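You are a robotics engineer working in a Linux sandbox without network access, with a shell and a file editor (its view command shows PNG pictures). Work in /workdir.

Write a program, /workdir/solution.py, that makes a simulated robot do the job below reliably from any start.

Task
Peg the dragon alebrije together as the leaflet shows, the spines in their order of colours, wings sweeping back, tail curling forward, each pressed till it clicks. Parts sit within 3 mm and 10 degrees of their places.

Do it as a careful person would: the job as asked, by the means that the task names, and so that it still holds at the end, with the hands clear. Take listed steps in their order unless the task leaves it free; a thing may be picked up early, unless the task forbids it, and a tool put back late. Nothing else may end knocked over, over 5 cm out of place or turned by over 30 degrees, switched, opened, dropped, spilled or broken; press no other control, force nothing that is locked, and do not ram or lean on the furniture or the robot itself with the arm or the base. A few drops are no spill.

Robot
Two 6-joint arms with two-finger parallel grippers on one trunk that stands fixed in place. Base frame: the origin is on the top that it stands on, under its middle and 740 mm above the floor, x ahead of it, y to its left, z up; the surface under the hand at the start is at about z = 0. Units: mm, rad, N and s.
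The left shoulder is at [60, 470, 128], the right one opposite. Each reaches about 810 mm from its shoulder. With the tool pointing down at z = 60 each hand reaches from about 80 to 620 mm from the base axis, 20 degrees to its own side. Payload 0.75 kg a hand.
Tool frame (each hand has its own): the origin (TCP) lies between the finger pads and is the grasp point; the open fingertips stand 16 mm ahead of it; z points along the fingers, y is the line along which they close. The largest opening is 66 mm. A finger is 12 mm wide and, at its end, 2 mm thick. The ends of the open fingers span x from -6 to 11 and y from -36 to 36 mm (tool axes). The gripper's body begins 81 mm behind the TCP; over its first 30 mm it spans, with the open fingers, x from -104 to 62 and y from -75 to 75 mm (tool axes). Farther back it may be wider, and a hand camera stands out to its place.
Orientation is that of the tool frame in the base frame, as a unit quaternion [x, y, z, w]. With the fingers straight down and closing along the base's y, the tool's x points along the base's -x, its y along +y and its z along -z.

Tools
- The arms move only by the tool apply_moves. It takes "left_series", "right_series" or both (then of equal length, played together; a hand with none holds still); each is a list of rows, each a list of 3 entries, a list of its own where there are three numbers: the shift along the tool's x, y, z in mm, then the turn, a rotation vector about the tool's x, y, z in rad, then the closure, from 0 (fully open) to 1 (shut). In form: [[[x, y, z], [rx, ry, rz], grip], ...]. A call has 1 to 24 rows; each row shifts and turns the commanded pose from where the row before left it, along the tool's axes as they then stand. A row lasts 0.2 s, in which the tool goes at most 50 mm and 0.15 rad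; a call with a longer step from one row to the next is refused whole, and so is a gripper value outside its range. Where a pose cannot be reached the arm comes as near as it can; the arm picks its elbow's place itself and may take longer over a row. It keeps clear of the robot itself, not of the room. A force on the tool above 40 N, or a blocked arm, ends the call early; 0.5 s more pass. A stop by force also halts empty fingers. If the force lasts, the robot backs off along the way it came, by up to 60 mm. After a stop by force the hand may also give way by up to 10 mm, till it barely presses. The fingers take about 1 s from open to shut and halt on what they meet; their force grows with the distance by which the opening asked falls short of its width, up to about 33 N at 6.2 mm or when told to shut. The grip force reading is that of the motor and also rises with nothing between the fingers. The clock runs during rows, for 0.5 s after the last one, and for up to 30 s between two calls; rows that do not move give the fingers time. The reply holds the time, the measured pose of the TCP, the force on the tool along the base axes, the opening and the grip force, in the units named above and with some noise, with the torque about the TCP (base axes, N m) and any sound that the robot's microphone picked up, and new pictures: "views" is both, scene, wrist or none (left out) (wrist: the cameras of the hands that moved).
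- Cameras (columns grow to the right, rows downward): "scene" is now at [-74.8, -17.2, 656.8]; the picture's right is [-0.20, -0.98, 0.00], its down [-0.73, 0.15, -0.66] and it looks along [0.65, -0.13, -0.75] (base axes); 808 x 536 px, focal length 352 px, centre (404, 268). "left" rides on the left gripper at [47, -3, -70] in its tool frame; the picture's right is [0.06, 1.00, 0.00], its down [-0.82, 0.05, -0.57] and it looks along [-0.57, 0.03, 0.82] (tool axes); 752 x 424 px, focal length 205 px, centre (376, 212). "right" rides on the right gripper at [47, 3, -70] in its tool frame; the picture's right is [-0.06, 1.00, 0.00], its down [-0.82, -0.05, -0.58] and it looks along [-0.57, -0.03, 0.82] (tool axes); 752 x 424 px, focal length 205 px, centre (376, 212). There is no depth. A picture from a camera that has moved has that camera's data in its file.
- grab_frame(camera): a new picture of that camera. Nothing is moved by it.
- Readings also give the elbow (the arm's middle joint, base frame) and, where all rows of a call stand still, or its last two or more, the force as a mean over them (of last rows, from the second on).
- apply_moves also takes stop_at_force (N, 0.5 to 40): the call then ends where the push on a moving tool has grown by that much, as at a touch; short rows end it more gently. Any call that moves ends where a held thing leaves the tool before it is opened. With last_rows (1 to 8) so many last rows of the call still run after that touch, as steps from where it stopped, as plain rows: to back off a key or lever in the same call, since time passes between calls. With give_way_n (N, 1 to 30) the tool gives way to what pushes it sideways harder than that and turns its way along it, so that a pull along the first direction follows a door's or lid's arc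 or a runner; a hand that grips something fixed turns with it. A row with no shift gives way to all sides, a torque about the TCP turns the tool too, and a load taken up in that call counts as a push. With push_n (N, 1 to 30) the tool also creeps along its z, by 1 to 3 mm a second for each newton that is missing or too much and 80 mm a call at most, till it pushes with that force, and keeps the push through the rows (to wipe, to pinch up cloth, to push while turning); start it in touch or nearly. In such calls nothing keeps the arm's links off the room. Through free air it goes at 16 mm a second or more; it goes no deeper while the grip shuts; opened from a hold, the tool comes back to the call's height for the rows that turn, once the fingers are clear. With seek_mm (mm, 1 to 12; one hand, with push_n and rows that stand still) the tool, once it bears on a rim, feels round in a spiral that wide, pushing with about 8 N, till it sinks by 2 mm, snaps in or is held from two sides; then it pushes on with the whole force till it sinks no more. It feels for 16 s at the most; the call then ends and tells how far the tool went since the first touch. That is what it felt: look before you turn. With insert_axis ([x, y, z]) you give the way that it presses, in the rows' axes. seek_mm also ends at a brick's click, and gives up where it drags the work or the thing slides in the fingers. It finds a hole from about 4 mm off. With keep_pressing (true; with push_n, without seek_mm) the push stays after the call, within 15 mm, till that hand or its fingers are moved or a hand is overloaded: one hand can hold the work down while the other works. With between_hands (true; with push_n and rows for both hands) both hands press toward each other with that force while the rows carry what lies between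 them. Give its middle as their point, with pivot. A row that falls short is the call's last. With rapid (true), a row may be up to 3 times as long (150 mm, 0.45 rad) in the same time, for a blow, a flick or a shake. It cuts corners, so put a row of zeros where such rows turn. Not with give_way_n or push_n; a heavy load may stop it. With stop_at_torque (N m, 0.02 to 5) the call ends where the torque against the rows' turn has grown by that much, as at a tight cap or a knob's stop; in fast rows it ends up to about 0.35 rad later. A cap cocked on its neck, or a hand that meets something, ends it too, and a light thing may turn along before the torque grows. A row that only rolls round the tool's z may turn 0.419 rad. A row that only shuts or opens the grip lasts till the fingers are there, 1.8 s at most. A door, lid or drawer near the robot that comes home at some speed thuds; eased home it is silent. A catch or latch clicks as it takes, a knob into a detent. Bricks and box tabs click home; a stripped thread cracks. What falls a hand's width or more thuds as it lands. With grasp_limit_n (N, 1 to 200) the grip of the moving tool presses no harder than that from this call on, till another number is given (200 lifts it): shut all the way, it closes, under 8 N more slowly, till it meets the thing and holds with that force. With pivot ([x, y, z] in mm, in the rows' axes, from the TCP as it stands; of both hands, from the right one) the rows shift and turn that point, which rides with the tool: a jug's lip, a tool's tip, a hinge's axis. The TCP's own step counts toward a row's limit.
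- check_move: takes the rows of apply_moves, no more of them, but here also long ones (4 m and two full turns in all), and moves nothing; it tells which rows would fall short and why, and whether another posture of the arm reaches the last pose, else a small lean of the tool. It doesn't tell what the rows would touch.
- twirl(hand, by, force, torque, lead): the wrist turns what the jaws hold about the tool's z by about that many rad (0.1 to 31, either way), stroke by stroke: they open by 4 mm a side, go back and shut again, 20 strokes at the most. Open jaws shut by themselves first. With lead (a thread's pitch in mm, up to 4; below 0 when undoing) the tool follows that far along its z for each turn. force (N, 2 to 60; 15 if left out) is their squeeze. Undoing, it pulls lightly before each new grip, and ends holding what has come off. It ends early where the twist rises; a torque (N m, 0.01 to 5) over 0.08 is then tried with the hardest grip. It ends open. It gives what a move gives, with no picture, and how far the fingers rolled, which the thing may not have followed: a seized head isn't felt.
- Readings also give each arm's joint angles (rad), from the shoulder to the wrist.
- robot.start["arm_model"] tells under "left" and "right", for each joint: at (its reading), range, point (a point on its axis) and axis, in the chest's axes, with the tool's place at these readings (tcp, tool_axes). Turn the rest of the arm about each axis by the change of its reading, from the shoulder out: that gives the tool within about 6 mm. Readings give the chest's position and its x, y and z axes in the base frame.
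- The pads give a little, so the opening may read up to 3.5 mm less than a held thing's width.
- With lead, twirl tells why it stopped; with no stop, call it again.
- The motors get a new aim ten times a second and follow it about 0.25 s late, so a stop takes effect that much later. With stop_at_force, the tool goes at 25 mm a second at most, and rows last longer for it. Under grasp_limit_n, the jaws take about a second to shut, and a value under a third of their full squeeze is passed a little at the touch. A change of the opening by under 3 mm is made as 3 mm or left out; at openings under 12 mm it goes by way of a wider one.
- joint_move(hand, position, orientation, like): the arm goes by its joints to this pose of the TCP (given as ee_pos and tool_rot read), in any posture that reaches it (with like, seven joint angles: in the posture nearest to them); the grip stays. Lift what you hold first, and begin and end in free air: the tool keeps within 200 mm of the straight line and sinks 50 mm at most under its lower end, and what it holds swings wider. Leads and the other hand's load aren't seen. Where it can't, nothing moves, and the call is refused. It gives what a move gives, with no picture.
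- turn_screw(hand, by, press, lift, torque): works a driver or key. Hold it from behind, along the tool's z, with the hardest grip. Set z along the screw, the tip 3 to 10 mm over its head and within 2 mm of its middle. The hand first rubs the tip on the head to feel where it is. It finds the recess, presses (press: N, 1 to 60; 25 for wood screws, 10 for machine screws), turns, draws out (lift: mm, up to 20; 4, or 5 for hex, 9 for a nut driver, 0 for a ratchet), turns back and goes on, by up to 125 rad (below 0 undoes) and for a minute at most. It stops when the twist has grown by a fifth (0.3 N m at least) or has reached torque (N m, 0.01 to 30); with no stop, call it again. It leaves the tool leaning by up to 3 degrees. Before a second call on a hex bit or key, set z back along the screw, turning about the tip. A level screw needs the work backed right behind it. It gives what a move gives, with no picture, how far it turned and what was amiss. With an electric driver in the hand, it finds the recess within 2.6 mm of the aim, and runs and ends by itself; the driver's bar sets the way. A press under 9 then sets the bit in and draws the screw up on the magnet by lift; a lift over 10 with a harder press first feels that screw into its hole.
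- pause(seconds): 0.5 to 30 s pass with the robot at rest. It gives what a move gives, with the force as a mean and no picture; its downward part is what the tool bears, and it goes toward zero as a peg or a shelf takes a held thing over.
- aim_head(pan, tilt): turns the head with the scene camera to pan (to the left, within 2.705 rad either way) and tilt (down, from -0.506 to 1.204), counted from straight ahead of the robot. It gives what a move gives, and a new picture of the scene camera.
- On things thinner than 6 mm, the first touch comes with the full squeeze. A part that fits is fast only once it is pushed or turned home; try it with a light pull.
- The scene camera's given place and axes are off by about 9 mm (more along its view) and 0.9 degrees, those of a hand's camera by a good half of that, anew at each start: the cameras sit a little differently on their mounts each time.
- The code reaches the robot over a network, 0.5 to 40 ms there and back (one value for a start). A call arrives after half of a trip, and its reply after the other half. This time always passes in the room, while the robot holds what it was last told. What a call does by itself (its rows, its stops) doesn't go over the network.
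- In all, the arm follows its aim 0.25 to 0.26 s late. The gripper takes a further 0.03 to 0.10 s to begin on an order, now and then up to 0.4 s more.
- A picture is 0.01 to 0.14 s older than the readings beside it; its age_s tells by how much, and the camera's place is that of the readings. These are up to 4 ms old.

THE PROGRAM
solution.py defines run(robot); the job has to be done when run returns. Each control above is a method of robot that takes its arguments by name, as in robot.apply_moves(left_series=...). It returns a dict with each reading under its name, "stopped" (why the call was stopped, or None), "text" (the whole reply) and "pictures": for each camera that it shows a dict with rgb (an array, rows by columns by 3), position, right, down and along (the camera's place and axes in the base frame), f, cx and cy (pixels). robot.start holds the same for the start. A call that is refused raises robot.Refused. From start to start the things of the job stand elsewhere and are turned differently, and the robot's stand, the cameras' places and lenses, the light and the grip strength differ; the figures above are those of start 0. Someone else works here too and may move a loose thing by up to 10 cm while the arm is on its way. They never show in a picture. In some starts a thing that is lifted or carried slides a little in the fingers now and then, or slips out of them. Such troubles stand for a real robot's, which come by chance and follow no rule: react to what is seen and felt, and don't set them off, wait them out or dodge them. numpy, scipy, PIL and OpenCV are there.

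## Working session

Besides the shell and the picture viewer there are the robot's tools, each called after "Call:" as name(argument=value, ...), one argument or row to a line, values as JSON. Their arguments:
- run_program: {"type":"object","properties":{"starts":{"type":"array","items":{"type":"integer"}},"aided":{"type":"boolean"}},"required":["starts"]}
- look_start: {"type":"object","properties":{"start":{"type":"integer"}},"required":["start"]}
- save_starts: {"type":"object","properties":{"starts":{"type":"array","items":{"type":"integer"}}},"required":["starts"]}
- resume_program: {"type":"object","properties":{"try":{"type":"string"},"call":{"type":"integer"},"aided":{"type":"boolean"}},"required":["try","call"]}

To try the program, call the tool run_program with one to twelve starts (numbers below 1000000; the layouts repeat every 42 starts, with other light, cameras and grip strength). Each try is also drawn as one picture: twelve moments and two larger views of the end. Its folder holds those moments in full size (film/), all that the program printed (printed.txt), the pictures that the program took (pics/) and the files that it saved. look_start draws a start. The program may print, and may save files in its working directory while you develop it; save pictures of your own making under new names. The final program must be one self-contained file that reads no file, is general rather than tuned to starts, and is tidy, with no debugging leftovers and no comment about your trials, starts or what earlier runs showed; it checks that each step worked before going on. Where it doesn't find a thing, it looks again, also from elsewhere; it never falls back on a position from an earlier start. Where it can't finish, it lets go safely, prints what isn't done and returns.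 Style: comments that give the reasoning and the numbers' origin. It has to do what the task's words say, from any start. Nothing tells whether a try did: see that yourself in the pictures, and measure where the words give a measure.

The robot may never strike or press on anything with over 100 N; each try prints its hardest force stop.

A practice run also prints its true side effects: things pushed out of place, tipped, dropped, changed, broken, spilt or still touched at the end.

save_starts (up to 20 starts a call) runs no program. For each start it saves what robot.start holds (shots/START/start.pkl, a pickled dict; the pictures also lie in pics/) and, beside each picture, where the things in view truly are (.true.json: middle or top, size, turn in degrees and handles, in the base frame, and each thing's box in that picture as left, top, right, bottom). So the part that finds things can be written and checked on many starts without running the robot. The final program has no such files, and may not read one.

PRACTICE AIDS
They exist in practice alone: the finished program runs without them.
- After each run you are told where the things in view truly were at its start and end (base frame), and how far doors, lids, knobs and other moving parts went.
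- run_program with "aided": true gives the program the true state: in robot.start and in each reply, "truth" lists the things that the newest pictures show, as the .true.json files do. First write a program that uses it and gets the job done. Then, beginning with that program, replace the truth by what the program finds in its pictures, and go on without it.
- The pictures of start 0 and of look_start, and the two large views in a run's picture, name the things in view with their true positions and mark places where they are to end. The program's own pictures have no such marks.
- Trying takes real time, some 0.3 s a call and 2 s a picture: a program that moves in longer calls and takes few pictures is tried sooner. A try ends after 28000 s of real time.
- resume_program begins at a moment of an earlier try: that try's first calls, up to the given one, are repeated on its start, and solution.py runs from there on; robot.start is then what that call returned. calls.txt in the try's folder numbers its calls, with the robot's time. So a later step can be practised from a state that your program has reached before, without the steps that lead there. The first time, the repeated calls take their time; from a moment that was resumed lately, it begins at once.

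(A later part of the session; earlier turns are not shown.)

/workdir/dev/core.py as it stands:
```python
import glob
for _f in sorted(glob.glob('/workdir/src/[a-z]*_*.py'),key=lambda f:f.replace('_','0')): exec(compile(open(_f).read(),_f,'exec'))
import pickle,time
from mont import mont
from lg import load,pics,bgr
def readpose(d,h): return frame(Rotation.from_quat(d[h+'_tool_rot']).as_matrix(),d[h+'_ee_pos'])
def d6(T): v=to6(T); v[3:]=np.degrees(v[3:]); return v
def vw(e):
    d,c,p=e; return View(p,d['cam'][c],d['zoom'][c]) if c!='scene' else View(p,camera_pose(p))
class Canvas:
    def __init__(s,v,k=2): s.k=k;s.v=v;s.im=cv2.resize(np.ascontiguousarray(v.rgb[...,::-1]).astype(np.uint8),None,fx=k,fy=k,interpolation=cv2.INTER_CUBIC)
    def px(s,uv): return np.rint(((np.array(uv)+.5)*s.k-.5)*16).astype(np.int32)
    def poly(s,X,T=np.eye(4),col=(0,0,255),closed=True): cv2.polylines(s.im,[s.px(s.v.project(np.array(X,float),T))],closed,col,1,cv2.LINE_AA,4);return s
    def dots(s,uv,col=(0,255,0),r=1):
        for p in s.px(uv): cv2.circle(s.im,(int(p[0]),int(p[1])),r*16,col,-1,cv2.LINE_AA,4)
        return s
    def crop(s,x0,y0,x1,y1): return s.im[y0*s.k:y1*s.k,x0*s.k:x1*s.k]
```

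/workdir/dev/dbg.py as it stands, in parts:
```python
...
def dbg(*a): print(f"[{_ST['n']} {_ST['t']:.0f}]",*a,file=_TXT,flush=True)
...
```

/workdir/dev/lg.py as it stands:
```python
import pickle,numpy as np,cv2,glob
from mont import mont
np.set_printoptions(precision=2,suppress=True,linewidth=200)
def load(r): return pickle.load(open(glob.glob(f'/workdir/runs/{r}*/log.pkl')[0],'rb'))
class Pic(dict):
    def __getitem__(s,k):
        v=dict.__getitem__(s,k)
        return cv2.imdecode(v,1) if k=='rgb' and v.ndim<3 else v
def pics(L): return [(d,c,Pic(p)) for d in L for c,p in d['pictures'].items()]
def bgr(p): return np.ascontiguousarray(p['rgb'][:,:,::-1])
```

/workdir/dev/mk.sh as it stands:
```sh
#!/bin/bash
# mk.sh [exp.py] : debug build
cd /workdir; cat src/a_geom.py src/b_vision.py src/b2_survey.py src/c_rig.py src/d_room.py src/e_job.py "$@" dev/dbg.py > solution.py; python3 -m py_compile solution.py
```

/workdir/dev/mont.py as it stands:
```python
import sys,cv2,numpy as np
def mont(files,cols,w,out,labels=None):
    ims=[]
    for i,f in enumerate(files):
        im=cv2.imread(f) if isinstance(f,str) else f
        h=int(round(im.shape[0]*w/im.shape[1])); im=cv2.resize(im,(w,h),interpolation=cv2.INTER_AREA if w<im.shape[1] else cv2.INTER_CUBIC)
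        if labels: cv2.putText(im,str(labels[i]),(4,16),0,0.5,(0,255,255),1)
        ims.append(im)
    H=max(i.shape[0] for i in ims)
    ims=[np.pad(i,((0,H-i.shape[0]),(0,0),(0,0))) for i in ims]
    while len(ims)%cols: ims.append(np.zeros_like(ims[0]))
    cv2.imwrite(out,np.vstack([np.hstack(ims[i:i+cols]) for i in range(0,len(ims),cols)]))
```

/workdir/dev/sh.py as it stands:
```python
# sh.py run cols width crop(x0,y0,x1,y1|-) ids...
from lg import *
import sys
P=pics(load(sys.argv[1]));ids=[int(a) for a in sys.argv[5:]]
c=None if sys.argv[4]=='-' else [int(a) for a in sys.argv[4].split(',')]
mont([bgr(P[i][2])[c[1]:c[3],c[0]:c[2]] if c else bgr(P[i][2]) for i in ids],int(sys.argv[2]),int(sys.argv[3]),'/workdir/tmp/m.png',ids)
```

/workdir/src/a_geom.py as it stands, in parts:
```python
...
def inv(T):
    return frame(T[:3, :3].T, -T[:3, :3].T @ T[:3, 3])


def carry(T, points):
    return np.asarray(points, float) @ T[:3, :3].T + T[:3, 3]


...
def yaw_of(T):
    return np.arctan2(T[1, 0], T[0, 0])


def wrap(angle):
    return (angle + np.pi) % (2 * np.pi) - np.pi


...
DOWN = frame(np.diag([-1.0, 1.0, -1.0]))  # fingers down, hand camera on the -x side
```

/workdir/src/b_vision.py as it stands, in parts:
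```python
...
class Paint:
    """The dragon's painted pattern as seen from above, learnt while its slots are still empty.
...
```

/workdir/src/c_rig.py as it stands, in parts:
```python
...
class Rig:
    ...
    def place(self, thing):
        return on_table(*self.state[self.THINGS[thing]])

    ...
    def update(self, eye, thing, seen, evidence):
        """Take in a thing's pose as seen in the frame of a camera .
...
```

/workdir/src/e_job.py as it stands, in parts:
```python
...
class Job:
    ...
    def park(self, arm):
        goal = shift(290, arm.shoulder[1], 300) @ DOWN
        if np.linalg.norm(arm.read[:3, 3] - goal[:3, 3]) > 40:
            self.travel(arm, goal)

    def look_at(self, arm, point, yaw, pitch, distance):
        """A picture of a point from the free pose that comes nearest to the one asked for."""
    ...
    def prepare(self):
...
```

```bash
cd /workdir/dev; cat > tr.py <<'E'
from core import *
import sys
# tr.py RUN name arm n0 n1 : truth of the part nearest to the tool, in the tool frame
L=load(sys.argv[1]);name,arm=sys.argv[2:4];n0,n1=map(int,sys.argv[4:6]);k=-1
for d in L:
    k+=len(d['pictures'])
    if d['pictures'] and n0<=d['n']<=n1:
        T=d['tool'][arm];c=[t for t in d['truth'] if name in t['name']]
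        if not c: continue
        t=min(c,key=lambda t:np.linalg.norm(t['centre']-T[:3,3]))
        print(d['n'],'pic',k,carry(inv(T),t['centre']).round(1),'yaw',t['yaw'],'rel',round(np.degrees(wrap(np.radians(t['yaw'])-yaw_of(T@DOWN)))),'tilt',t['tilt'],'z',t['centre'][2],'op',d[arm+'_grip_width'])
E
python3 tr.py 032 horn right 255 345; python3 tr.py 032 wing right 430 540
```

```text
258 pic 52 [  0.6  -1.9 137.4] yaw -105.0 rel -90 tilt 0 z 34.0 op 26.0
260 pic 53 [ 1.8 -3.7 49.6] yaw -105.0 rel -90 tilt 0 z 34.0 op 26.0
268 pic 54 [ 1.7 -0.1  5.8] yaw -105.0 rel -90 tilt 1 z 117.0 op 11.0
269 pic 55 [0.5 2.2 5.9] yaw 164.0 rel -90 tilt 3 z 195.0 op 11.0
271 pic 56 [1.2 2.2 5.8] yaw 164.0 rel -90 tilt 3 z 158.0 op 11.0
284 pic 57 [0.6 2.  6.2] yaw 164.0 rel -90 tilt 1 z 175.0 op 11.0
298 pic 58 [  1.5   0.9 133.9] yaw -105.0 rel -90 tilt 0 z 34.0 op 26.0
300 pic 59 [ 0.7 -0.1 50. ] yaw -105.0 rel -90 tilt 0 z 34.0 op 26.0
306 pic 60 [ 1.2 -1.3  7.4] yaw -105.0 rel -90 tilt 1 z 114.0 op 11.0
307 pic 61 [0.4 2.2 6.8] yaw 163.0 rel -91 tilt 3 z 193.0 op 11.0
309 pic 62 [0.4 2.1 7.5] yaw 163.0 rel -91 tilt 3 z 154.0 op 11.0
326 pic 63 [-3.9  3.6 70.5] yaw 149.0 rel -105 tilt 0 z 138.0 op 30.1
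338 pic 64 [198.8  70.3  29.7] yaw 162.0 rel -93 tilt 0 z 137.0 op 16.9
340 pic 65 [196.5  68.  -50.6] yaw 162.0 rel -93 tilt 0 z 137.0 op 16.9
430 pic 80 [-37.    2.8  84.4] yaw -106.0 rel 0 tilt 3 z 56.0 op 17.2
432 pic 81 [-30.5   2.8  34. ] yaw -106.0 rel 0 tilt 3 z 56.0 op 17.2
444 pic 82 [-27.5   0.8  -5.8] yaw -106.0 rel -1 tilt 3 z 135.0 op 5.9
446 pic 83 [-23.8   0.1  -5.7] yaw 159.0 rel -1 tilt 1 z 196.0 op 5.9
448 pic 84 [-23.7   0.6  -4.7] yaw 159.0 rel 0 tilt 1 z 160.0 op 5.9
474 pic 85 [-36.5   0.6  82.8] yaw -105.0 rel 0 tilt 4 z 56.0 op 16.1
476 pic 86 [-30.1   1.2  34.1] yaw -105.0 rel 0 tilt 4 z 56.0 op 16.1
482 pic 87 [-27.6   0.7  -3.6] yaw -105.0 rel 0 tilt 3 z 136.0 op 5.9
484 pic 88 [-25.3   0.2  -0.1] yaw 159.0 rel 0 tilt 6 z 181.0 op 5.9
486 pic 89 [-25.5   0.2   0.1] yaw 159.0 rel 0 tilt 6 z 143.0 op 5.9
497 pic 90 [-25.6   0.2  -0.1] yaw 159.0 rel 0 tilt 6 z 157.0 op 5.9
504 pic 91 [-25.8  -0.1   0.2] yaw 158.0 rel -1 tilt 6 z 156.0 op 5.9
519 pic 92 [-25.6   0.1  -0.6] yaw 158.0 rel -1 tilt 6 z 155.0 op 5.9
528 pic 93 [-26.3   0.9  -0. ] yaw 159.0 rel 0 tilt 6 z 153.0 op 5.9
539 pic 94 [-26.1   0.6  -0.2] yaw 158.0 rel -1 tilt 6 z 156.0 op 5.9
```

```bash
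cd /workdir/dev; python3 sh.py 032 4 420 226,40,526,360 82 84 87 89 54 56 66 71; grep -E "PIC|=====" ../runs/032*/dbg.txt | awk '/===== ear/{f=1} /===== wing/{f=0} f' | awk '{printf "%s %s %s; ",$1,$3,$4}'
```

```text
[336 ===== ear; [338 PIC 64; [340 PIC 65; [346 PIC 66; [348 PIC 67; [350 PIC 68; [366 ===== ear; [369 PIC 69; [371 PIC 70; [377 PIC 71; [379 PIC 72; [381 PIC 73; [394 ===== tail; [399 PIC 74; [403 PIC 75; [405 PIC 76; [411 PIC 77; [412 PIC 78; [414 PIC 79; 
```

View /workdir/tmp/m.png

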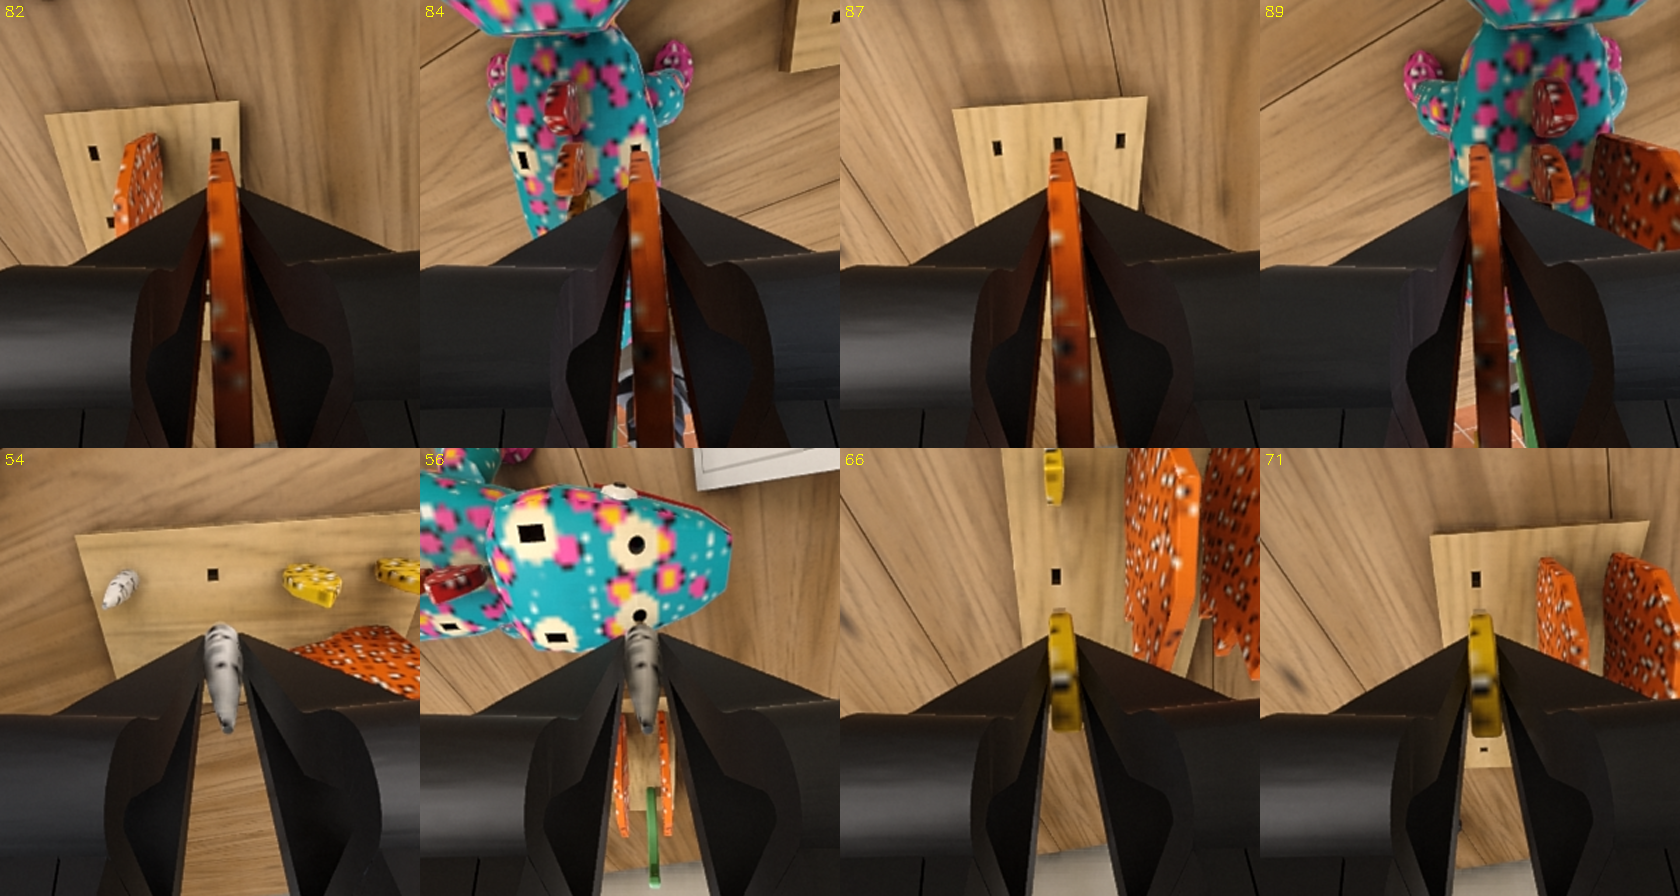

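```bash
cd /workdir; cat >> dev/dbg.py <<'E'
def snapshot(job,tag):
    r=job.rig.robot;job.rig.robot=None
    d={'job':{k:v for k,v in job.__dict__.items() if k not in('rig','left','right','parts','paint')},'rig':{k:v for k,v in job.rig.__dict__.items() if k not in('left','right','arms','robot')},
       'arms':[{k:v for k,v in a.__dict__.items() if k!='rig'} for a in job.rig.arms],'parts':[{k:v for k,v in p.__dict__.items() if k in('state','held','socket','looks','taken')} for p in job.parts]}
    job.rig.robot=r;_pk.dump(d,open(f'snap_{tag}.pkl','wb'))
    if job.paint is not None and not _ST.get('paint'): _pk.dump(job.paint.__dict__,open('paint.pkl','wb'));_ST['paint']=1
def restore(robot,folder,n):
    import glob;folder=glob.glob(f'/workdir/runs/{folder}*')[0]
    d=_pk.load(open(f'{folder}/snap_{n}.pkl','rb'));st=robot.start
    class R0: start={**st,'pictures':_pk.load(open('/workdir/shots/0/start.pkl','rb'))['pictures']}
    job=Job(R0);job.rig.robot=robot;job.__dict__.update(d['job']);job.rig.__dict__.update(d['rig'])
    for a,x in zip(job.rig.arms,d['arms']): a.__dict__.update(x)
    for a,x in zip(job.parts,d['parts']): a.__dict__.update(x)
    job.paint=Paint();job.paint.__dict__.update(_pk.load(open(f'{folder}/paint.pkl','rb')));_ST['n']=n;job.prepare=lambda:None
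    return job
_mount=Job.mount
def _m(self,part):
    snapshot(self,_ST['n']);return _mount(self,part)
Job.mount=_m
E
cat > dev/e13.py <<'E'
def run(robot):
    j=Job(robot);j.prepare();snapshot(j,_ST['n'])
    for arm,pts in((j.left,[((-50,-30,40),1),((25,-30,40),1),((0,30,40),-1)]),(j.right,[((-50,-35,45),1),((50,-35,45),1),((-45,45,70),-1),((65,30,70),-1)])):
        for p,s in pts:
            B=j.rig.place(arm.name+' board')
            try: pic=j.look_at(arm,carry(B,p),yaw_of(B)+s*np.pi/2,-0.95,115)
            except Trouble as t: dbg(t)
        j.park(arm)
E
dev/mk.sh dev/e13.py
```

```text
(no output)
```

Call:
run_program(
  starts=[9],
  aided=true,
)

```text
start 9: the program ran to its end; ended at 131 s after 37 calls; force stops 0; side effects: none; picture: runs/033_start9/film.png
truly, at the start (base frame, mm): dragon body middle [219.0, -46.0, 62.0], turned 51.0 degrees; red spine middle [432.0, 322.0, 28.0], turned -99.0 degrees; orange spine middle [369.0, 306.0, 31.0], turned -99.0 degrees; yellow spine middle [417.0, 223.0, 34.0], turned -99.0 degrees; green spine middle [354.0, 207.0, 35.0], turned -99.0 degrees; blue spine middle [377.0, 356.0, 34.0], turned -99.0 degrees; purple spine middle [425.0, 272.0, 31.0], turned -99.0 degrees; pink spine middle [361.0, 257.0, 28.0], turned -99.0 degrees; white horn middle [239.0, -401.0, 34.0], turned -95.0 degrees; yellow ear middle [248.0, -302.0, 39.0], turned -95.0 degrees; orange wing middle [285.0, -337.0, 56.0], turned -95.0 degrees; white horn middle [235.0, -451.0, 34.0], turned -95.0 degrees; yellow ear middle [244.0, -352.0, 39.0], turned -95.0 degrees; orange wing middle [325.0, -341.0, 56.0], turned -95.0 degrees; green tail middle [300.0, -449.0, 63.0], turned -95.0 degrees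; spine drying board middle [395.0, 277.0, 9.0], turned -99.0 degrees
truly, at the end (base frame, mm): dragon body middle [219.0, -46.0, 62.0], turned 51.0 degrees; red spine middle [432.0, 322.0, 28.0], turned -99.0 degrees; orange spine middle [369.0, 306.0, 31.0], turned -99.0 degrees; yellow spine middle [417.0, 223.0, 34.0], turned -99.0 degrees; green spine middle [354.0, 207.0, 35.0], turned -99.0 degrees; blue spine middle [377.0, 356.0, 34.0], turned -99.0 degrees; purple spine middle [425.0, 272.0, 31.0], turned -99.0 degrees; pink spine middle [361.0, 257.0, 28.0], turned -99.0 degrees; white horn middle [239.0, -401.0, 34.0], turned -95.0 degrees; yellow ear middle [248.0, -302.0, 39.0], turned -95.0 degrees; orange wing middle [285.0, -337.0, 56.0], turned -95.0 degrees; white horn middle [235.0, -451.0, 34.0], turned -95.0 degrees; yellow ear middle [244.0, -352.0, 39.0], turned -95.0 degrees; orange wing middle [325.0, -341.0, 56.0], turned -95.0 degrees; green tail middle [300.0, -449.0, 63.0], turned -95.0 degrees; wing drying board middle [276.0, -380.0, 9.0], turned -95.0 degrees
```

```bash
cd /workdir && ls && ls dev src && wc -l src/*.py
```

```text
__pycache__
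dev
pics
runs
shots
solution.py
src
start0
tmp
dev:
col1.py
core.py
dbg.py
ds.py
e1.py
e10.py
e11.py
e12.py
e13.py
e2.py
e3.py
e4.py
e5.py
e6.py
e7.py
e8.py
e9.py
e_common.py
fing1.py
fitshape.py
hyst.py
kin1.py
kin2.py
lag1.py
lag2.py
lag3.py
lag4.py
lg.py
mk.sh
mont.py
pl.sh
pl1.py
rect.py
rel.py
sfm1.py
sfm2.py
sfm3.py
sh.py
show.sh
sv1.py
sweep.py
t1.py
t2.py
tab.py
tb.py
tr.py
x1.py
x2.py
x3.py
x_base.py

src:
a_geom.py
b2_survey.py
b_vision.py
c_rig.py
d_room.py
e_job.py
   60 src/a_geom.py
   97 src/b2_survey.py
  351 src/b_vision.py
  264 src/c_rig.py
  174 src/d_room.py
  475 src/e_job.py
 1421 total
```

```bash
cd /workdir && cat src/a_geom.py src/b_vision.py
```

```text
import cv2
import numpy as np
from scipy import ndimage
from scipy.optimize import least_squares, linear_sum_assignment
from scipy.spatial.transform import Rotation

# ---------------------------------------------------------------------------
# Frames: 4 x 4 matrices, in mm and rad.
# ---------------------------------------------------------------------------


def frame(axes=np.eye(3), origin=(0, 0, 0)):
    T = np.eye(4)
    T[:3, :3], T[:3, 3] = axes, origin
    return T


def shift(x=0.0, y=0.0, z=0.0):
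    return frame(origin=(x, y, z))


def turn(x=0.0, y=0.0, z=0.0):
    return frame(Rotation.from_rotvec([x, y, z]).as_matrix())


def from6(v):
    return shift(*v[:3]) @ turn(*v[3:6])


def to6(T):
    return np.r_[T[:3, 3], Rotation.from_matrix(T[:3, :3]).as_rotvec()]


def inv(T):
    return frame(T[:3, :3].T, -T[:3, :3].T @ T[:3, 3])


def carry(T, points):
    return np.asarray(points, float) @ T[:3, :3].T + T[:3, 3]


def on_table(x, y, yaw):
    return shift(x, y) @ turn(z=yaw)


def yaw_of(T):
    return np.arctan2(T[1, 0], T[0, 0])


def wrap(angle):
    return (angle + np.pi) % (2 * np.pi) - np.pi


def jacobian(function, x, step=1e-4):
    base = function(x)
    return base, np.array([function(x + step * e) - base for e in np.eye(len(x))]).T / step


DOWN = frame(np.diag([-1.0, 1.0, -1.0]))  # fingers down, hand camera on the -x side

# ---------------------------------------------------------------------------
# Pictures
# ---------------------------------------------------------------------------


class View:
    """A picture with the pinhole camera that took it (x right, y down, z ahead)."""

    def __init__(self, picture, pose, zoom=1.0):
        self.rgb = np.asarray(picture["rgb"], np.float32)[..., :3]
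        self.pose = pose
        self.f = picture["f"] * zoom
        self.centre = np.array([picture["cx"], picture["cy"]]) - 0.5  # to pixel indices

    def project(self, points, T=np.eye(4)):
        p = carry(inv(self.pose) @ T, points)
        return self.f * p[..., :2] / np.maximum(p[..., 2:], 1.0) + self.centre

    def holds(self, uv, margin=2):
        size = np.array(self.rgb.shape[1::-1])
        return np.all((uv >= margin) & (uv < size - 1 - margin), axis=-1)

    def sample(self, uv, image=None):
        flat = np.asarray(uv, np.float32).reshape(-1, uv.shape[-2], 2)
        image = self.rgb if image is None else image
        out = cv2.remap(image, flat, None, cv2.INTER_LINEAR, borderMode=cv2.BORDER_REPLICATE)
        return out.reshape(uv.shape[:-1] + image.shape[2:])


def camera_pose(picture):
    axes = np.array([picture["right"], picture["down"], picture["along"]], float).T
    return frame(Rotation.from_matrix(axes).as_matrix(), picture["position"])


def fit_pose(view, T, spread, points, uv, normals=None, noise=0.3, start=None):
    """Pose that brings model points onto their pixels, or onto the edges through them.

    T with its spread (6 standard deviations, in its own axes) is what is expected. Returns the
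    pose, each point's miss in px, and the picture's evidence: a 7 x 8 matrix E such that
    |E @ (change of pose, relative change of focal length, 1)| is the misfit in standard deviations.
    """
    def miss(pose, zoom=0.0):
        d = (view.project(points, pose) - view.centre) * (1 + zoom) + view.centre - uv
        return d if normals is None else np.sum(d * normals, axis=1, keepdims=True)

    pose = T if start is None else start
    prior = np.diag(1 / np.asarray(spread, float) ** 2)
    noise *= max(1.0, len(points) / 40) ** 0.5  # close neighbours share their errors
    for scale in (4, 2.5, 1.5, 1, 0.7, 0.7, None):  # a Cauchy weight (px) that narrows as the fit closes in
        r, J = jacobian(lambda v: miss(pose @ from6(v), v[6]).ravel(), np.zeros(7))
        size = np.linalg.norm(r.reshape(len(points), -1), axis=1)
        weight = np.repeat(1 / (noise * np.hypot(1, size / (scale or 0.7))), len(r) // len(points))
        r, J = weight * r, weight[:, None] * J
        if scale is None:
            return pose, size, np.linalg.qr(np.vstack([np.c_[J, r], np.zeros((8, 8))]), mode="r")[:7]
        J = J[:, :6]
        pose = pose @ from6(-np.linalg.solve(J.T @ J + prior, J.T @ r + prior @ to6(inv(T) @ pose)))


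def trace_edge(view, T, a, b, inside, reach, strength):
    """Follow the straight model edge a-b in the picture, at most reach px from its expected place.

    strength(inner colours, outer colours) rates a step from 0 to 1. The line with the best sum
    wins, so wood grain and parts standing in front of the edge do not mislead. Returns the
    model points, their pixels, the edge's normals and the mean rating along the line.
    """
    points = np.linspace(a, b, 60)
    uv = view.project(points, T)
    keep = view.holds(uv, 4) & (carry(inv(view.pose) @ T, points)[:, 2] > 15)
    length = np.linalg.norm(uv[keep][-1] - uv[keep][0]) if keep.sum() > 5 else 0
    if length < 6:
        return np.zeros((0, 3)), np.zeros((0, 2)), np.zeros((0, 2)), 0.0
    stride = max(1, int(2 * keep.sum() / length))
    points, uv = points[keep][::stride], uv[keep][::stride]
    along = (uv[-1] - uv[0]) / np.linalg.norm(uv[-1] - uv[0])
    normal = np.array([-along[1], along[0]])
    normal *= np.sign(normal @ (uv[0] - view.project(np.array(inside, float), T)))
    steps = np.arange(-2 * int(reach) - 8, 2 * int(reach) + 9)  # half pixels
    colours = view.sample(uv[:, None] + 0.5 * steps[:, None] * normal)
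    smooth = ndimage.uniform_filter1d(colours, 3, axis=1)
    rating = strength(smooth[:, :-8], smooth[:, 8:])[:, 4:-4]
    rating = rating * (0.8 + 0.2 * np.tanh(np.abs(smooth[:, 7:-9] - smooth[:, 9:-7]).sum(2) / 60))
    share = (uv - uv[0]) @ along / ((uv[-1] - uv[0]) @ along)
    ends = np.arange(rating.shape[1])
    pairs = np.array([(i, j) for i in ends for j in ends if abs(i - j) <= 4 + 0.25 * length])
    lines = np.rint(pairs[:, :1] * (1 - share) + pairs[:, 1:] * share).astype(int)
    rows = np.arange(len(uv))
    line = lines[np.argmax(rating[rows, lines].sum(1))]
    # The step lies where the colour is half way from the inner to the outer one.
    window = colours[rows[:, None], line[:, None] + 8 + np.arange(-5, 6)]
    inner, outer = window[:, :2].mean(1), window[:, -2:].mean(1)
    span = outer - inner
    mix = np.einsum("nkc,nc->nk", window - inner[:, None], span) / (np.sum(span ** 2, 1)[:, None] + 1e-6)
    offset = 0.5 * (steps[line + 8] + np.sum(0.5 - np.clip(mix[:, 1:-1], 0, 1), axis=1))
    good = rating[rows, line] > 0.35
    return (points[good], (uv + offset[:, None] * normal)[good], np.tile(normal, (good.sum(), 1)),
            rating[rows, line].mean())


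def brightness_step(inner, outer):
    return np.log((inner.sum(-1) + 20) / (outer.sum(-1) + 20))


# Outline of a finger in the tool frame, y counted outward from its gripping face: the tip's
# two inner corners, the end of the far edge, the tip's outer corner, the end of the outer edge.
# Triangulated from hand pictures; it agrees with the stated 12 mm width and 2 mm tip.
FINGER = np.array([[7.1, 0, 15.8], [-2.6, 0, 16], [-11.8, 0, -40], [7.1, 1.7, 15.8], [14, 7.9, -10]])
FINGER_EDGES = ((3, 4, 0.06, 0.9), (0, 1, 0.2, 0.8), (1, 2, 0.05, 0.85))


def finger_edges(opening):
    for side in (-1, 1):
        corners = (FINGER + [0, opening / 2 - 0.5, 0]) * [1, side, 1]
        for i, j, first, last in FINGER_EDGES:
            a, d = corners[i], corners[j] - corners[i]
            yield a + first * d, a + last * d, corners.mean(0)


def darker_inside(inner, outer):
    return np.clip(-brightness_step(inner, outer) / 0.6, 0, 1) * (inner.max(-1) < 110)


def find_fingers(shots):
    """Pose of the fingers in the tool frame that the camera data name, from (view, opening) pairs.

    The camera's stated place is off by up to about a centimetre, far more than a slot forgives.
    """
    axis = np.arange(-21, 21.1, 1.5)
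    tries = np.stack(np.meshgrid(axis, axis, axis), -1).reshape(-1, 3)
    rating = 0
    for view, opening in shots:  # several backgrounds, since a dark one hides the fingers
        soft = cv2.GaussianBlur(view.rgb, (0, 0), 1.5)
        for a, b, inside in finger_edges(opening):
            p, q, c = view.project(np.array([a, b, inside]))
            normal = np.array([p[1] - q[1], q[0] - p[0]]) / np.linalg.norm(q - p)
            normal *= 4 * np.sign(normal @ (p - c))
            uv = view.project(np.linspace(a, b, 5) + tries[:, None])
            rating += darker_inside(view.sample(uv - normal, soft), view.sample(uv + normal, soft)).mean(1)
    T = shift(*tries[np.argmax(rating)])
    for reach in (8, 3):
        found = [trace_edge(v, T, a, b, c, reach, darker_inside) for v, w in shots for a, b, c in finger_edges(w)]
        found = [f if f[3] > 0.55 else (f[0][:0], f[1][:0], f[2][:0], 0) for f in found]
        clear = np.array([f[3] > 0 for f in found]).reshape(len(shots), -1)
        if not clear.any(0).all():  # each of the six edges has to show in some picture
            return None
        points, uv, normals = (np.concatenate([f[k] for f in found]) for k in range(3))
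        T, miss, _ = fit_pose(view, np.eye(4), [6, 6, 6, 0.004, 0.004, 0.004], points, uv, normals, 0.4, T)
    return T if np.mean(miss < 1) > 0.7 else None


# ---------------------------------------------------------------------------
# The drying boards
# ---------------------------------------------------------------------------

BOARD = np.array([[-100, -60, 18], [100, -60, 18], [100, 60, 18], [-100, 60, 18]], float)


def yellowness(rgb):
    """About 0.045 higher on the pale boards than on the oak top, whatever the light and shade."""
    return np.log(rgb + 8) @ np.array([-0.62, 1.0, -0.38], np.float32)


def find_holes(view, surround):
    """Centres of small black blobs in a plain ring; surround is a map that is light on that ring."""
    grey, colourful = view.rgb.mean(2), np.ptp(view.rgb, axis=2)
    light = cv2.dilate(cv2.GaussianBlur(surround, (0, 0), 0.8), np.ones((15, 15), np.uint8))
    dark = (grey < 0.5 * light) & (colourful < 0.3 * light) & (light > 70)
    _, labels, boxes, _ = cv2.connectedComponentsWithStats(dark.astype(np.uint8), connectivity=4)
    square, centres = np.ones((3, 3), np.uint8), []
    for label, (x, y, w, h, area) in enumerate(boxes):
        if label == 0 or not 8 <= area <= 1500 or not view.holds(np.array([[x, y], [x + w, y + h]]), 4).all():
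            continue
        box = np.s_[y - 4:y + h + 4, x - 4:x + w + 4]
        blob = (labels[box] == label).astype(np.uint8)
        grown = cv2.dilate(blob, square)
        ring = cv2.dilate(grown, square) > grown
        level = np.median(light[box][blob > 0])
        if np.mean(surround[box][ring] > 0.68 * level) < 0.8 or np.percentile(grey[box][blob > 0], 25) > 0.35 * level:
            continue
        rim, black = np.median(grey[box][ring]), np.percentile(grey[box][blob > 0], 40)
        weight = np.maximum(np.clip((rim - grey[box]) / (rim - black), 0, 1) * grown, cv2.erode(blob, square))
        centres.append(np.array(ndimage.center_of_mass(weight))[::-1] + [x - 4, y - 4])
    return np.array(centres).reshape(-1, 2)


def fit_board(view, T, spread, reach, sockets):
    """Pose of a board from the four edges of its top and its empty sockets, or None where too little is seen."""
    holes = find_holes(view, view.rgb.mean(2))
    inner = np.stack(np.meshgrid(np.linspace(-85, 85, 12), np.linspace(-48, 48, 8), [18]), -1).reshape(-1, 3)
    pose = T
    for reach in (reach, max(3, reach / 3), 3):
        uv = view.project(inner, pose)
        if view.holds(uv).sum() < 10:
            return None
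        wood = np.median(yellowness(view.sample(uv[view.holds(uv)])))
        eye = carry(inv(pose), view.pose[:3, 3])
        found = []
        for a, b in zip(BOARD, np.roll(BOARD, -1, axis=0)):
            side_shows = (eye - a)[:2] @ (a + b)[:2] > 4 * np.linalg.norm((a + b)[:2])

            def strength(inner, outer):
                lighter = np.clip(brightness_step(inner, outer) / 0.2, -0.5, 1)
                paler = np.clip((yellowness(inner) - yellowness(outer)) / 0.035, -0.5, 1)
                rating = lighter if side_shows else 0.6 * paler + 0.4 * lighter
                plain = (np.abs(yellowness(inner) - wood) < 0.035) & (np.abs(yellowness(outer) - wood) < 0.11)
                return rating * plain * (brightness_step(inner, outer) < 1.3)

            found.append(trace_edge(view, pose, a, b, (0, 0, 18), reach, strength))
        found = [f for f in found if f[3] > 0.15 and len(f[0]) > 6]
        for socket in sockets:  # each counts as much as a short edge, in both directions
            distance = np.linalg.norm(holes - view.project(np.array([*socket, 18.0]), pose), axis=1)
            if np.any(distance < reach):
                found.append((np.tile([*socket, 18.0], (16, 1)), np.tile(holes[distance.argmin()], (16, 1)),
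                              np.tile(np.eye(2), (8, 1))))
        if len(found) < 2:
            return None
        points, uv, normals = (np.concatenate([f[k] for f in found]) for k in range(3))
        pose, miss, evidence = fit_pose(view, T, spread, points, uv, normals, 0.4, pose)
    close = points[miss < 1]
    long_edges, ends = np.sum(np.abs(close[:, 1]) > 59.9), np.sum(np.abs(close[:, 0]) > 99.9)
    on_sockets = len(close) - long_edges - ends
    return (pose, evidence) if long_edges > 15 and ends + on_sockets > 8 and len(close) > 0.7 * len(points) else None


# ---------------------------------------------------------------------------
# The dragon's body: origin on the table under its middle, x toward the tail.
# All figures are triangulated from hand pictures and scaled to its 321 x 124 mm.
# ---------------------------------------------------------------------------

SLOTS = np.array([[-38 + 24.5 * k, 0, z] for k, z in enumerate([84.6, 87.2, 87.8, 87.7, 86.8, 85.0, 82.4])]
                 + [[-122, -13.5, 118.9], [-122, 13.5, 118.9], [-86, -20, 122.4], [-86, 20, 122.4],
                    [140, 0, 77.7], [-13.5, -29, 83.7], [-13.5, 29, 83.7]])
# Cross sections: x, half width, height of the ridge. The neck lies between -69 and -58.
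SECTIONS = np.array([
    [-160, 12, 104.3], [-143, 21, 111.7], [-122, 29, 119.6], [-90, 33, 124.2], [-76, 32, 122.8],
    [-69, 28, 120.9], [-58, 24, 81.8], [-38, 34, 85.0], [-12, 41, 87.5], [25, 43.5, 88.0],
    [60, 41, 86.9], [90, 36, 84.6], [120, 29, 81.0], [145, 20, 76.9], [158, 13, 72.7]])


def upper_side(x, y):
    """Points of the dragon's upper side, and whether they lie on its well-measured middle part."""
    width, ridge = (np.interp(x, SECTIONS[:, 0], SECTIONS[:, k]) for k in (1, 2))
    u = np.minimum(np.abs(y) / width, 1)
    z = ridge - width * (np.where(x < -63, 0.05, 0.11) * u ** 2 + 0.3 * u ** 6)
    return np.stack([x, y, z], -1), (u < 0.86) & (np.abs(x) < 157) & ((x < -70) | (x > -56))


def fit_slots(view, T, spread):
    """Pose of the bare dragon from the pattern of its slots, or None."""
    seen = find_holes(view, view.rgb.min(2))  # the slots have cream rings
    if len(seen) < 8:
        return None

    def pair(uv, limit):
        distance = np.linalg.norm(uv[:, None] - seen, axis=2)
        near = distance.min(1) < limit
        return near, seen[distance.argmin(1)[near]]

    tries = [T @ on_table(x, y, a) for x in range(-32, 33, 4) for y in range(-32, 33, 4)
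             for a in np.radians(range(-12, 13, 3))]
    uv = np.array([view.project(SLOTS, t) for t in tries])
    rating = np.exp(-(np.linalg.norm(uv[:, :, None] - seen, axis=3).min(2) / 7) ** 2).sum(1)
    best = None
    for index in np.argsort(-rating)[:8]:
        pose = tries[index]
        for limit in (11, 7, 4):
            near, pixels = pair(view.project(SLOTS, pose), limit)
            if near.sum() < 6:
                break
            pose, miss, evidence = fit_pose(view, T, spread, SLOTS[near], pixels, None, 0.15, pose)
        else:
            count = np.sum(miss < 1)
            if count >= 9 and (best is None or count > best[0]):
                best = count, pose, evidence
    return best and best[1:]


class Paint:
    """The dragon's painted pattern as seen from above, learnt while its slots are still empty.

    Later pictures show few free slots; the pattern still gives the whole pose, and it does
    not repeat, so one slot is never taken for its neighbour.
    """
    CELL = 0.7  # mm, about what a pixel of a hand camera covers at work

    def __init__(self):
        self.points, self.valid = upper_side(*self.grid(0))
        self.colour = np.zeros(self.points.shape, np.float32)
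        self.weight = np.zeros(self.valid.shape, np.float32)

    def grid(self, border):
        return np.meshgrid(self.CELL * np.arange(-230 - border, 231 + border),
                           self.CELL * np.arange(-60 - border, 61 + border))

    def learn(self, view, T):
        uv = view.project(self.points, T)
        ray = carry(inv(T), view.pose[:3, 3]) - self.points
        steep = np.clip(ray[..., 2] / np.linalg.norm(ray, axis=2), 0, 1)
        black = cv2.morphologyEx((view.rgb.max(2) < 85).astype(np.uint8), cv2.MORPH_OPEN, np.ones((5, 5)))
        _, labels, boxes, _ = cv2.connectedComponentsWithStats(black)
        fingers = cv2.dilate(black * (boxes[labels, 4] > 2000).astype(np.uint8), np.ones((9, 9)))
        weight = view.holds(uv) * (view.sample(uv, fingers) == 0) * steep ** 10 * (steep > 0.6)
        self.colour += view.sample(uv) * weight[..., None]
        self.weight += weight

    def match(self, view, T, reach):
        """Patches of the pattern, and the pixels where they show within reach mm of pose T."""
        half, border = 10, int(reach / self.CELL) + 1
        pattern = self.colour / (self.weight[..., None] + 1e-9)
        x, y = self.grid(border)
        # The step down at the neck would tear the picture apart, so head and back are unrolled separately.
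        unrolled = []
        for low, high in ((-157, -70), (-56, 157)):
            surface = upper_side(np.clip(x, low, high), y)[0]
            surface[..., 0] = x
            uv = view.project(surface, T)
            unrolled.append((uv, view.sample(uv), view.holds(uv, 14)))
        usable = ndimage.uniform_filter((self.valid & (self.weight > 1e-3)).astype(float), 2 * half + 1) > 0.9
        points, pixels = [], []
        for i in range(half, usable.shape[0] - half, 9):
            for j in range(half, usable.shape[1] - half, 9):
                uv, image, shown = unrolled[int(self.points[i, j, 0] > -63)]
                patch = pattern[i - half:i + half + 1, j - half:j + half + 1]
                if not usable[i, j] or not shown[i + border, j + border] or patch.std((0, 1)).max() < 25:
                    continue
                size = half + 2 * border + 1
                score = cv2.matchTemplate(image[i - half:i + size, j - half:j + size], patch, cv2.TM_CCOEFF_NORMED)
                r, c = np.unravel_index(np.argmax(score), score.shape)
                if score[r, c] < 0.8 or not (0 < r < 2 * border and 0 < c < 2 * border):
                    continue
                peak = [k + 0.5 * (s[0] - s[2]) / (s[0] - 2 * s[1] + s[2] - 1e-9)
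                        for k, s in ((i + r, score[r - 1:r + 2, c]), (j + c, score[r, c - 1:c + 2]))]
                points.append(self.points[i, j])
                pixels.append([ndimage.map_coordinates(uv[..., k], np.array(peak)[:, None], order=1)[0] for k in (0, 1)])
        return np.array(points).reshape(-1, 3), np.array(pixels).reshape(-1, 2)

    def fit(self, view, T, spread, reach):
        pose = T
        for reach in (reach, 4, 2):
            points, pixels = self.match(view, pose, reach)
            if len(points) < 10:
                return None
            if reach > 4:  # start from the shift that most patches agree on
                moved = pixels - view.project(points, pose)
                agree = np.linalg.norm(moved[:, None] - moved, axis=2) < 0.5 * reach
                chosen = agree[np.argmax(agree.sum(1))]
                points, pixels = points[chosen], pixels[chosen]
            pose, miss, evidence = fit_pose(view, T, spread, points, pixels, None, 0.4, pose)
        return (pose, evidence) if np.sum(miss < 1.2) >= max(12, 0.6 * len(miss)) else None
```

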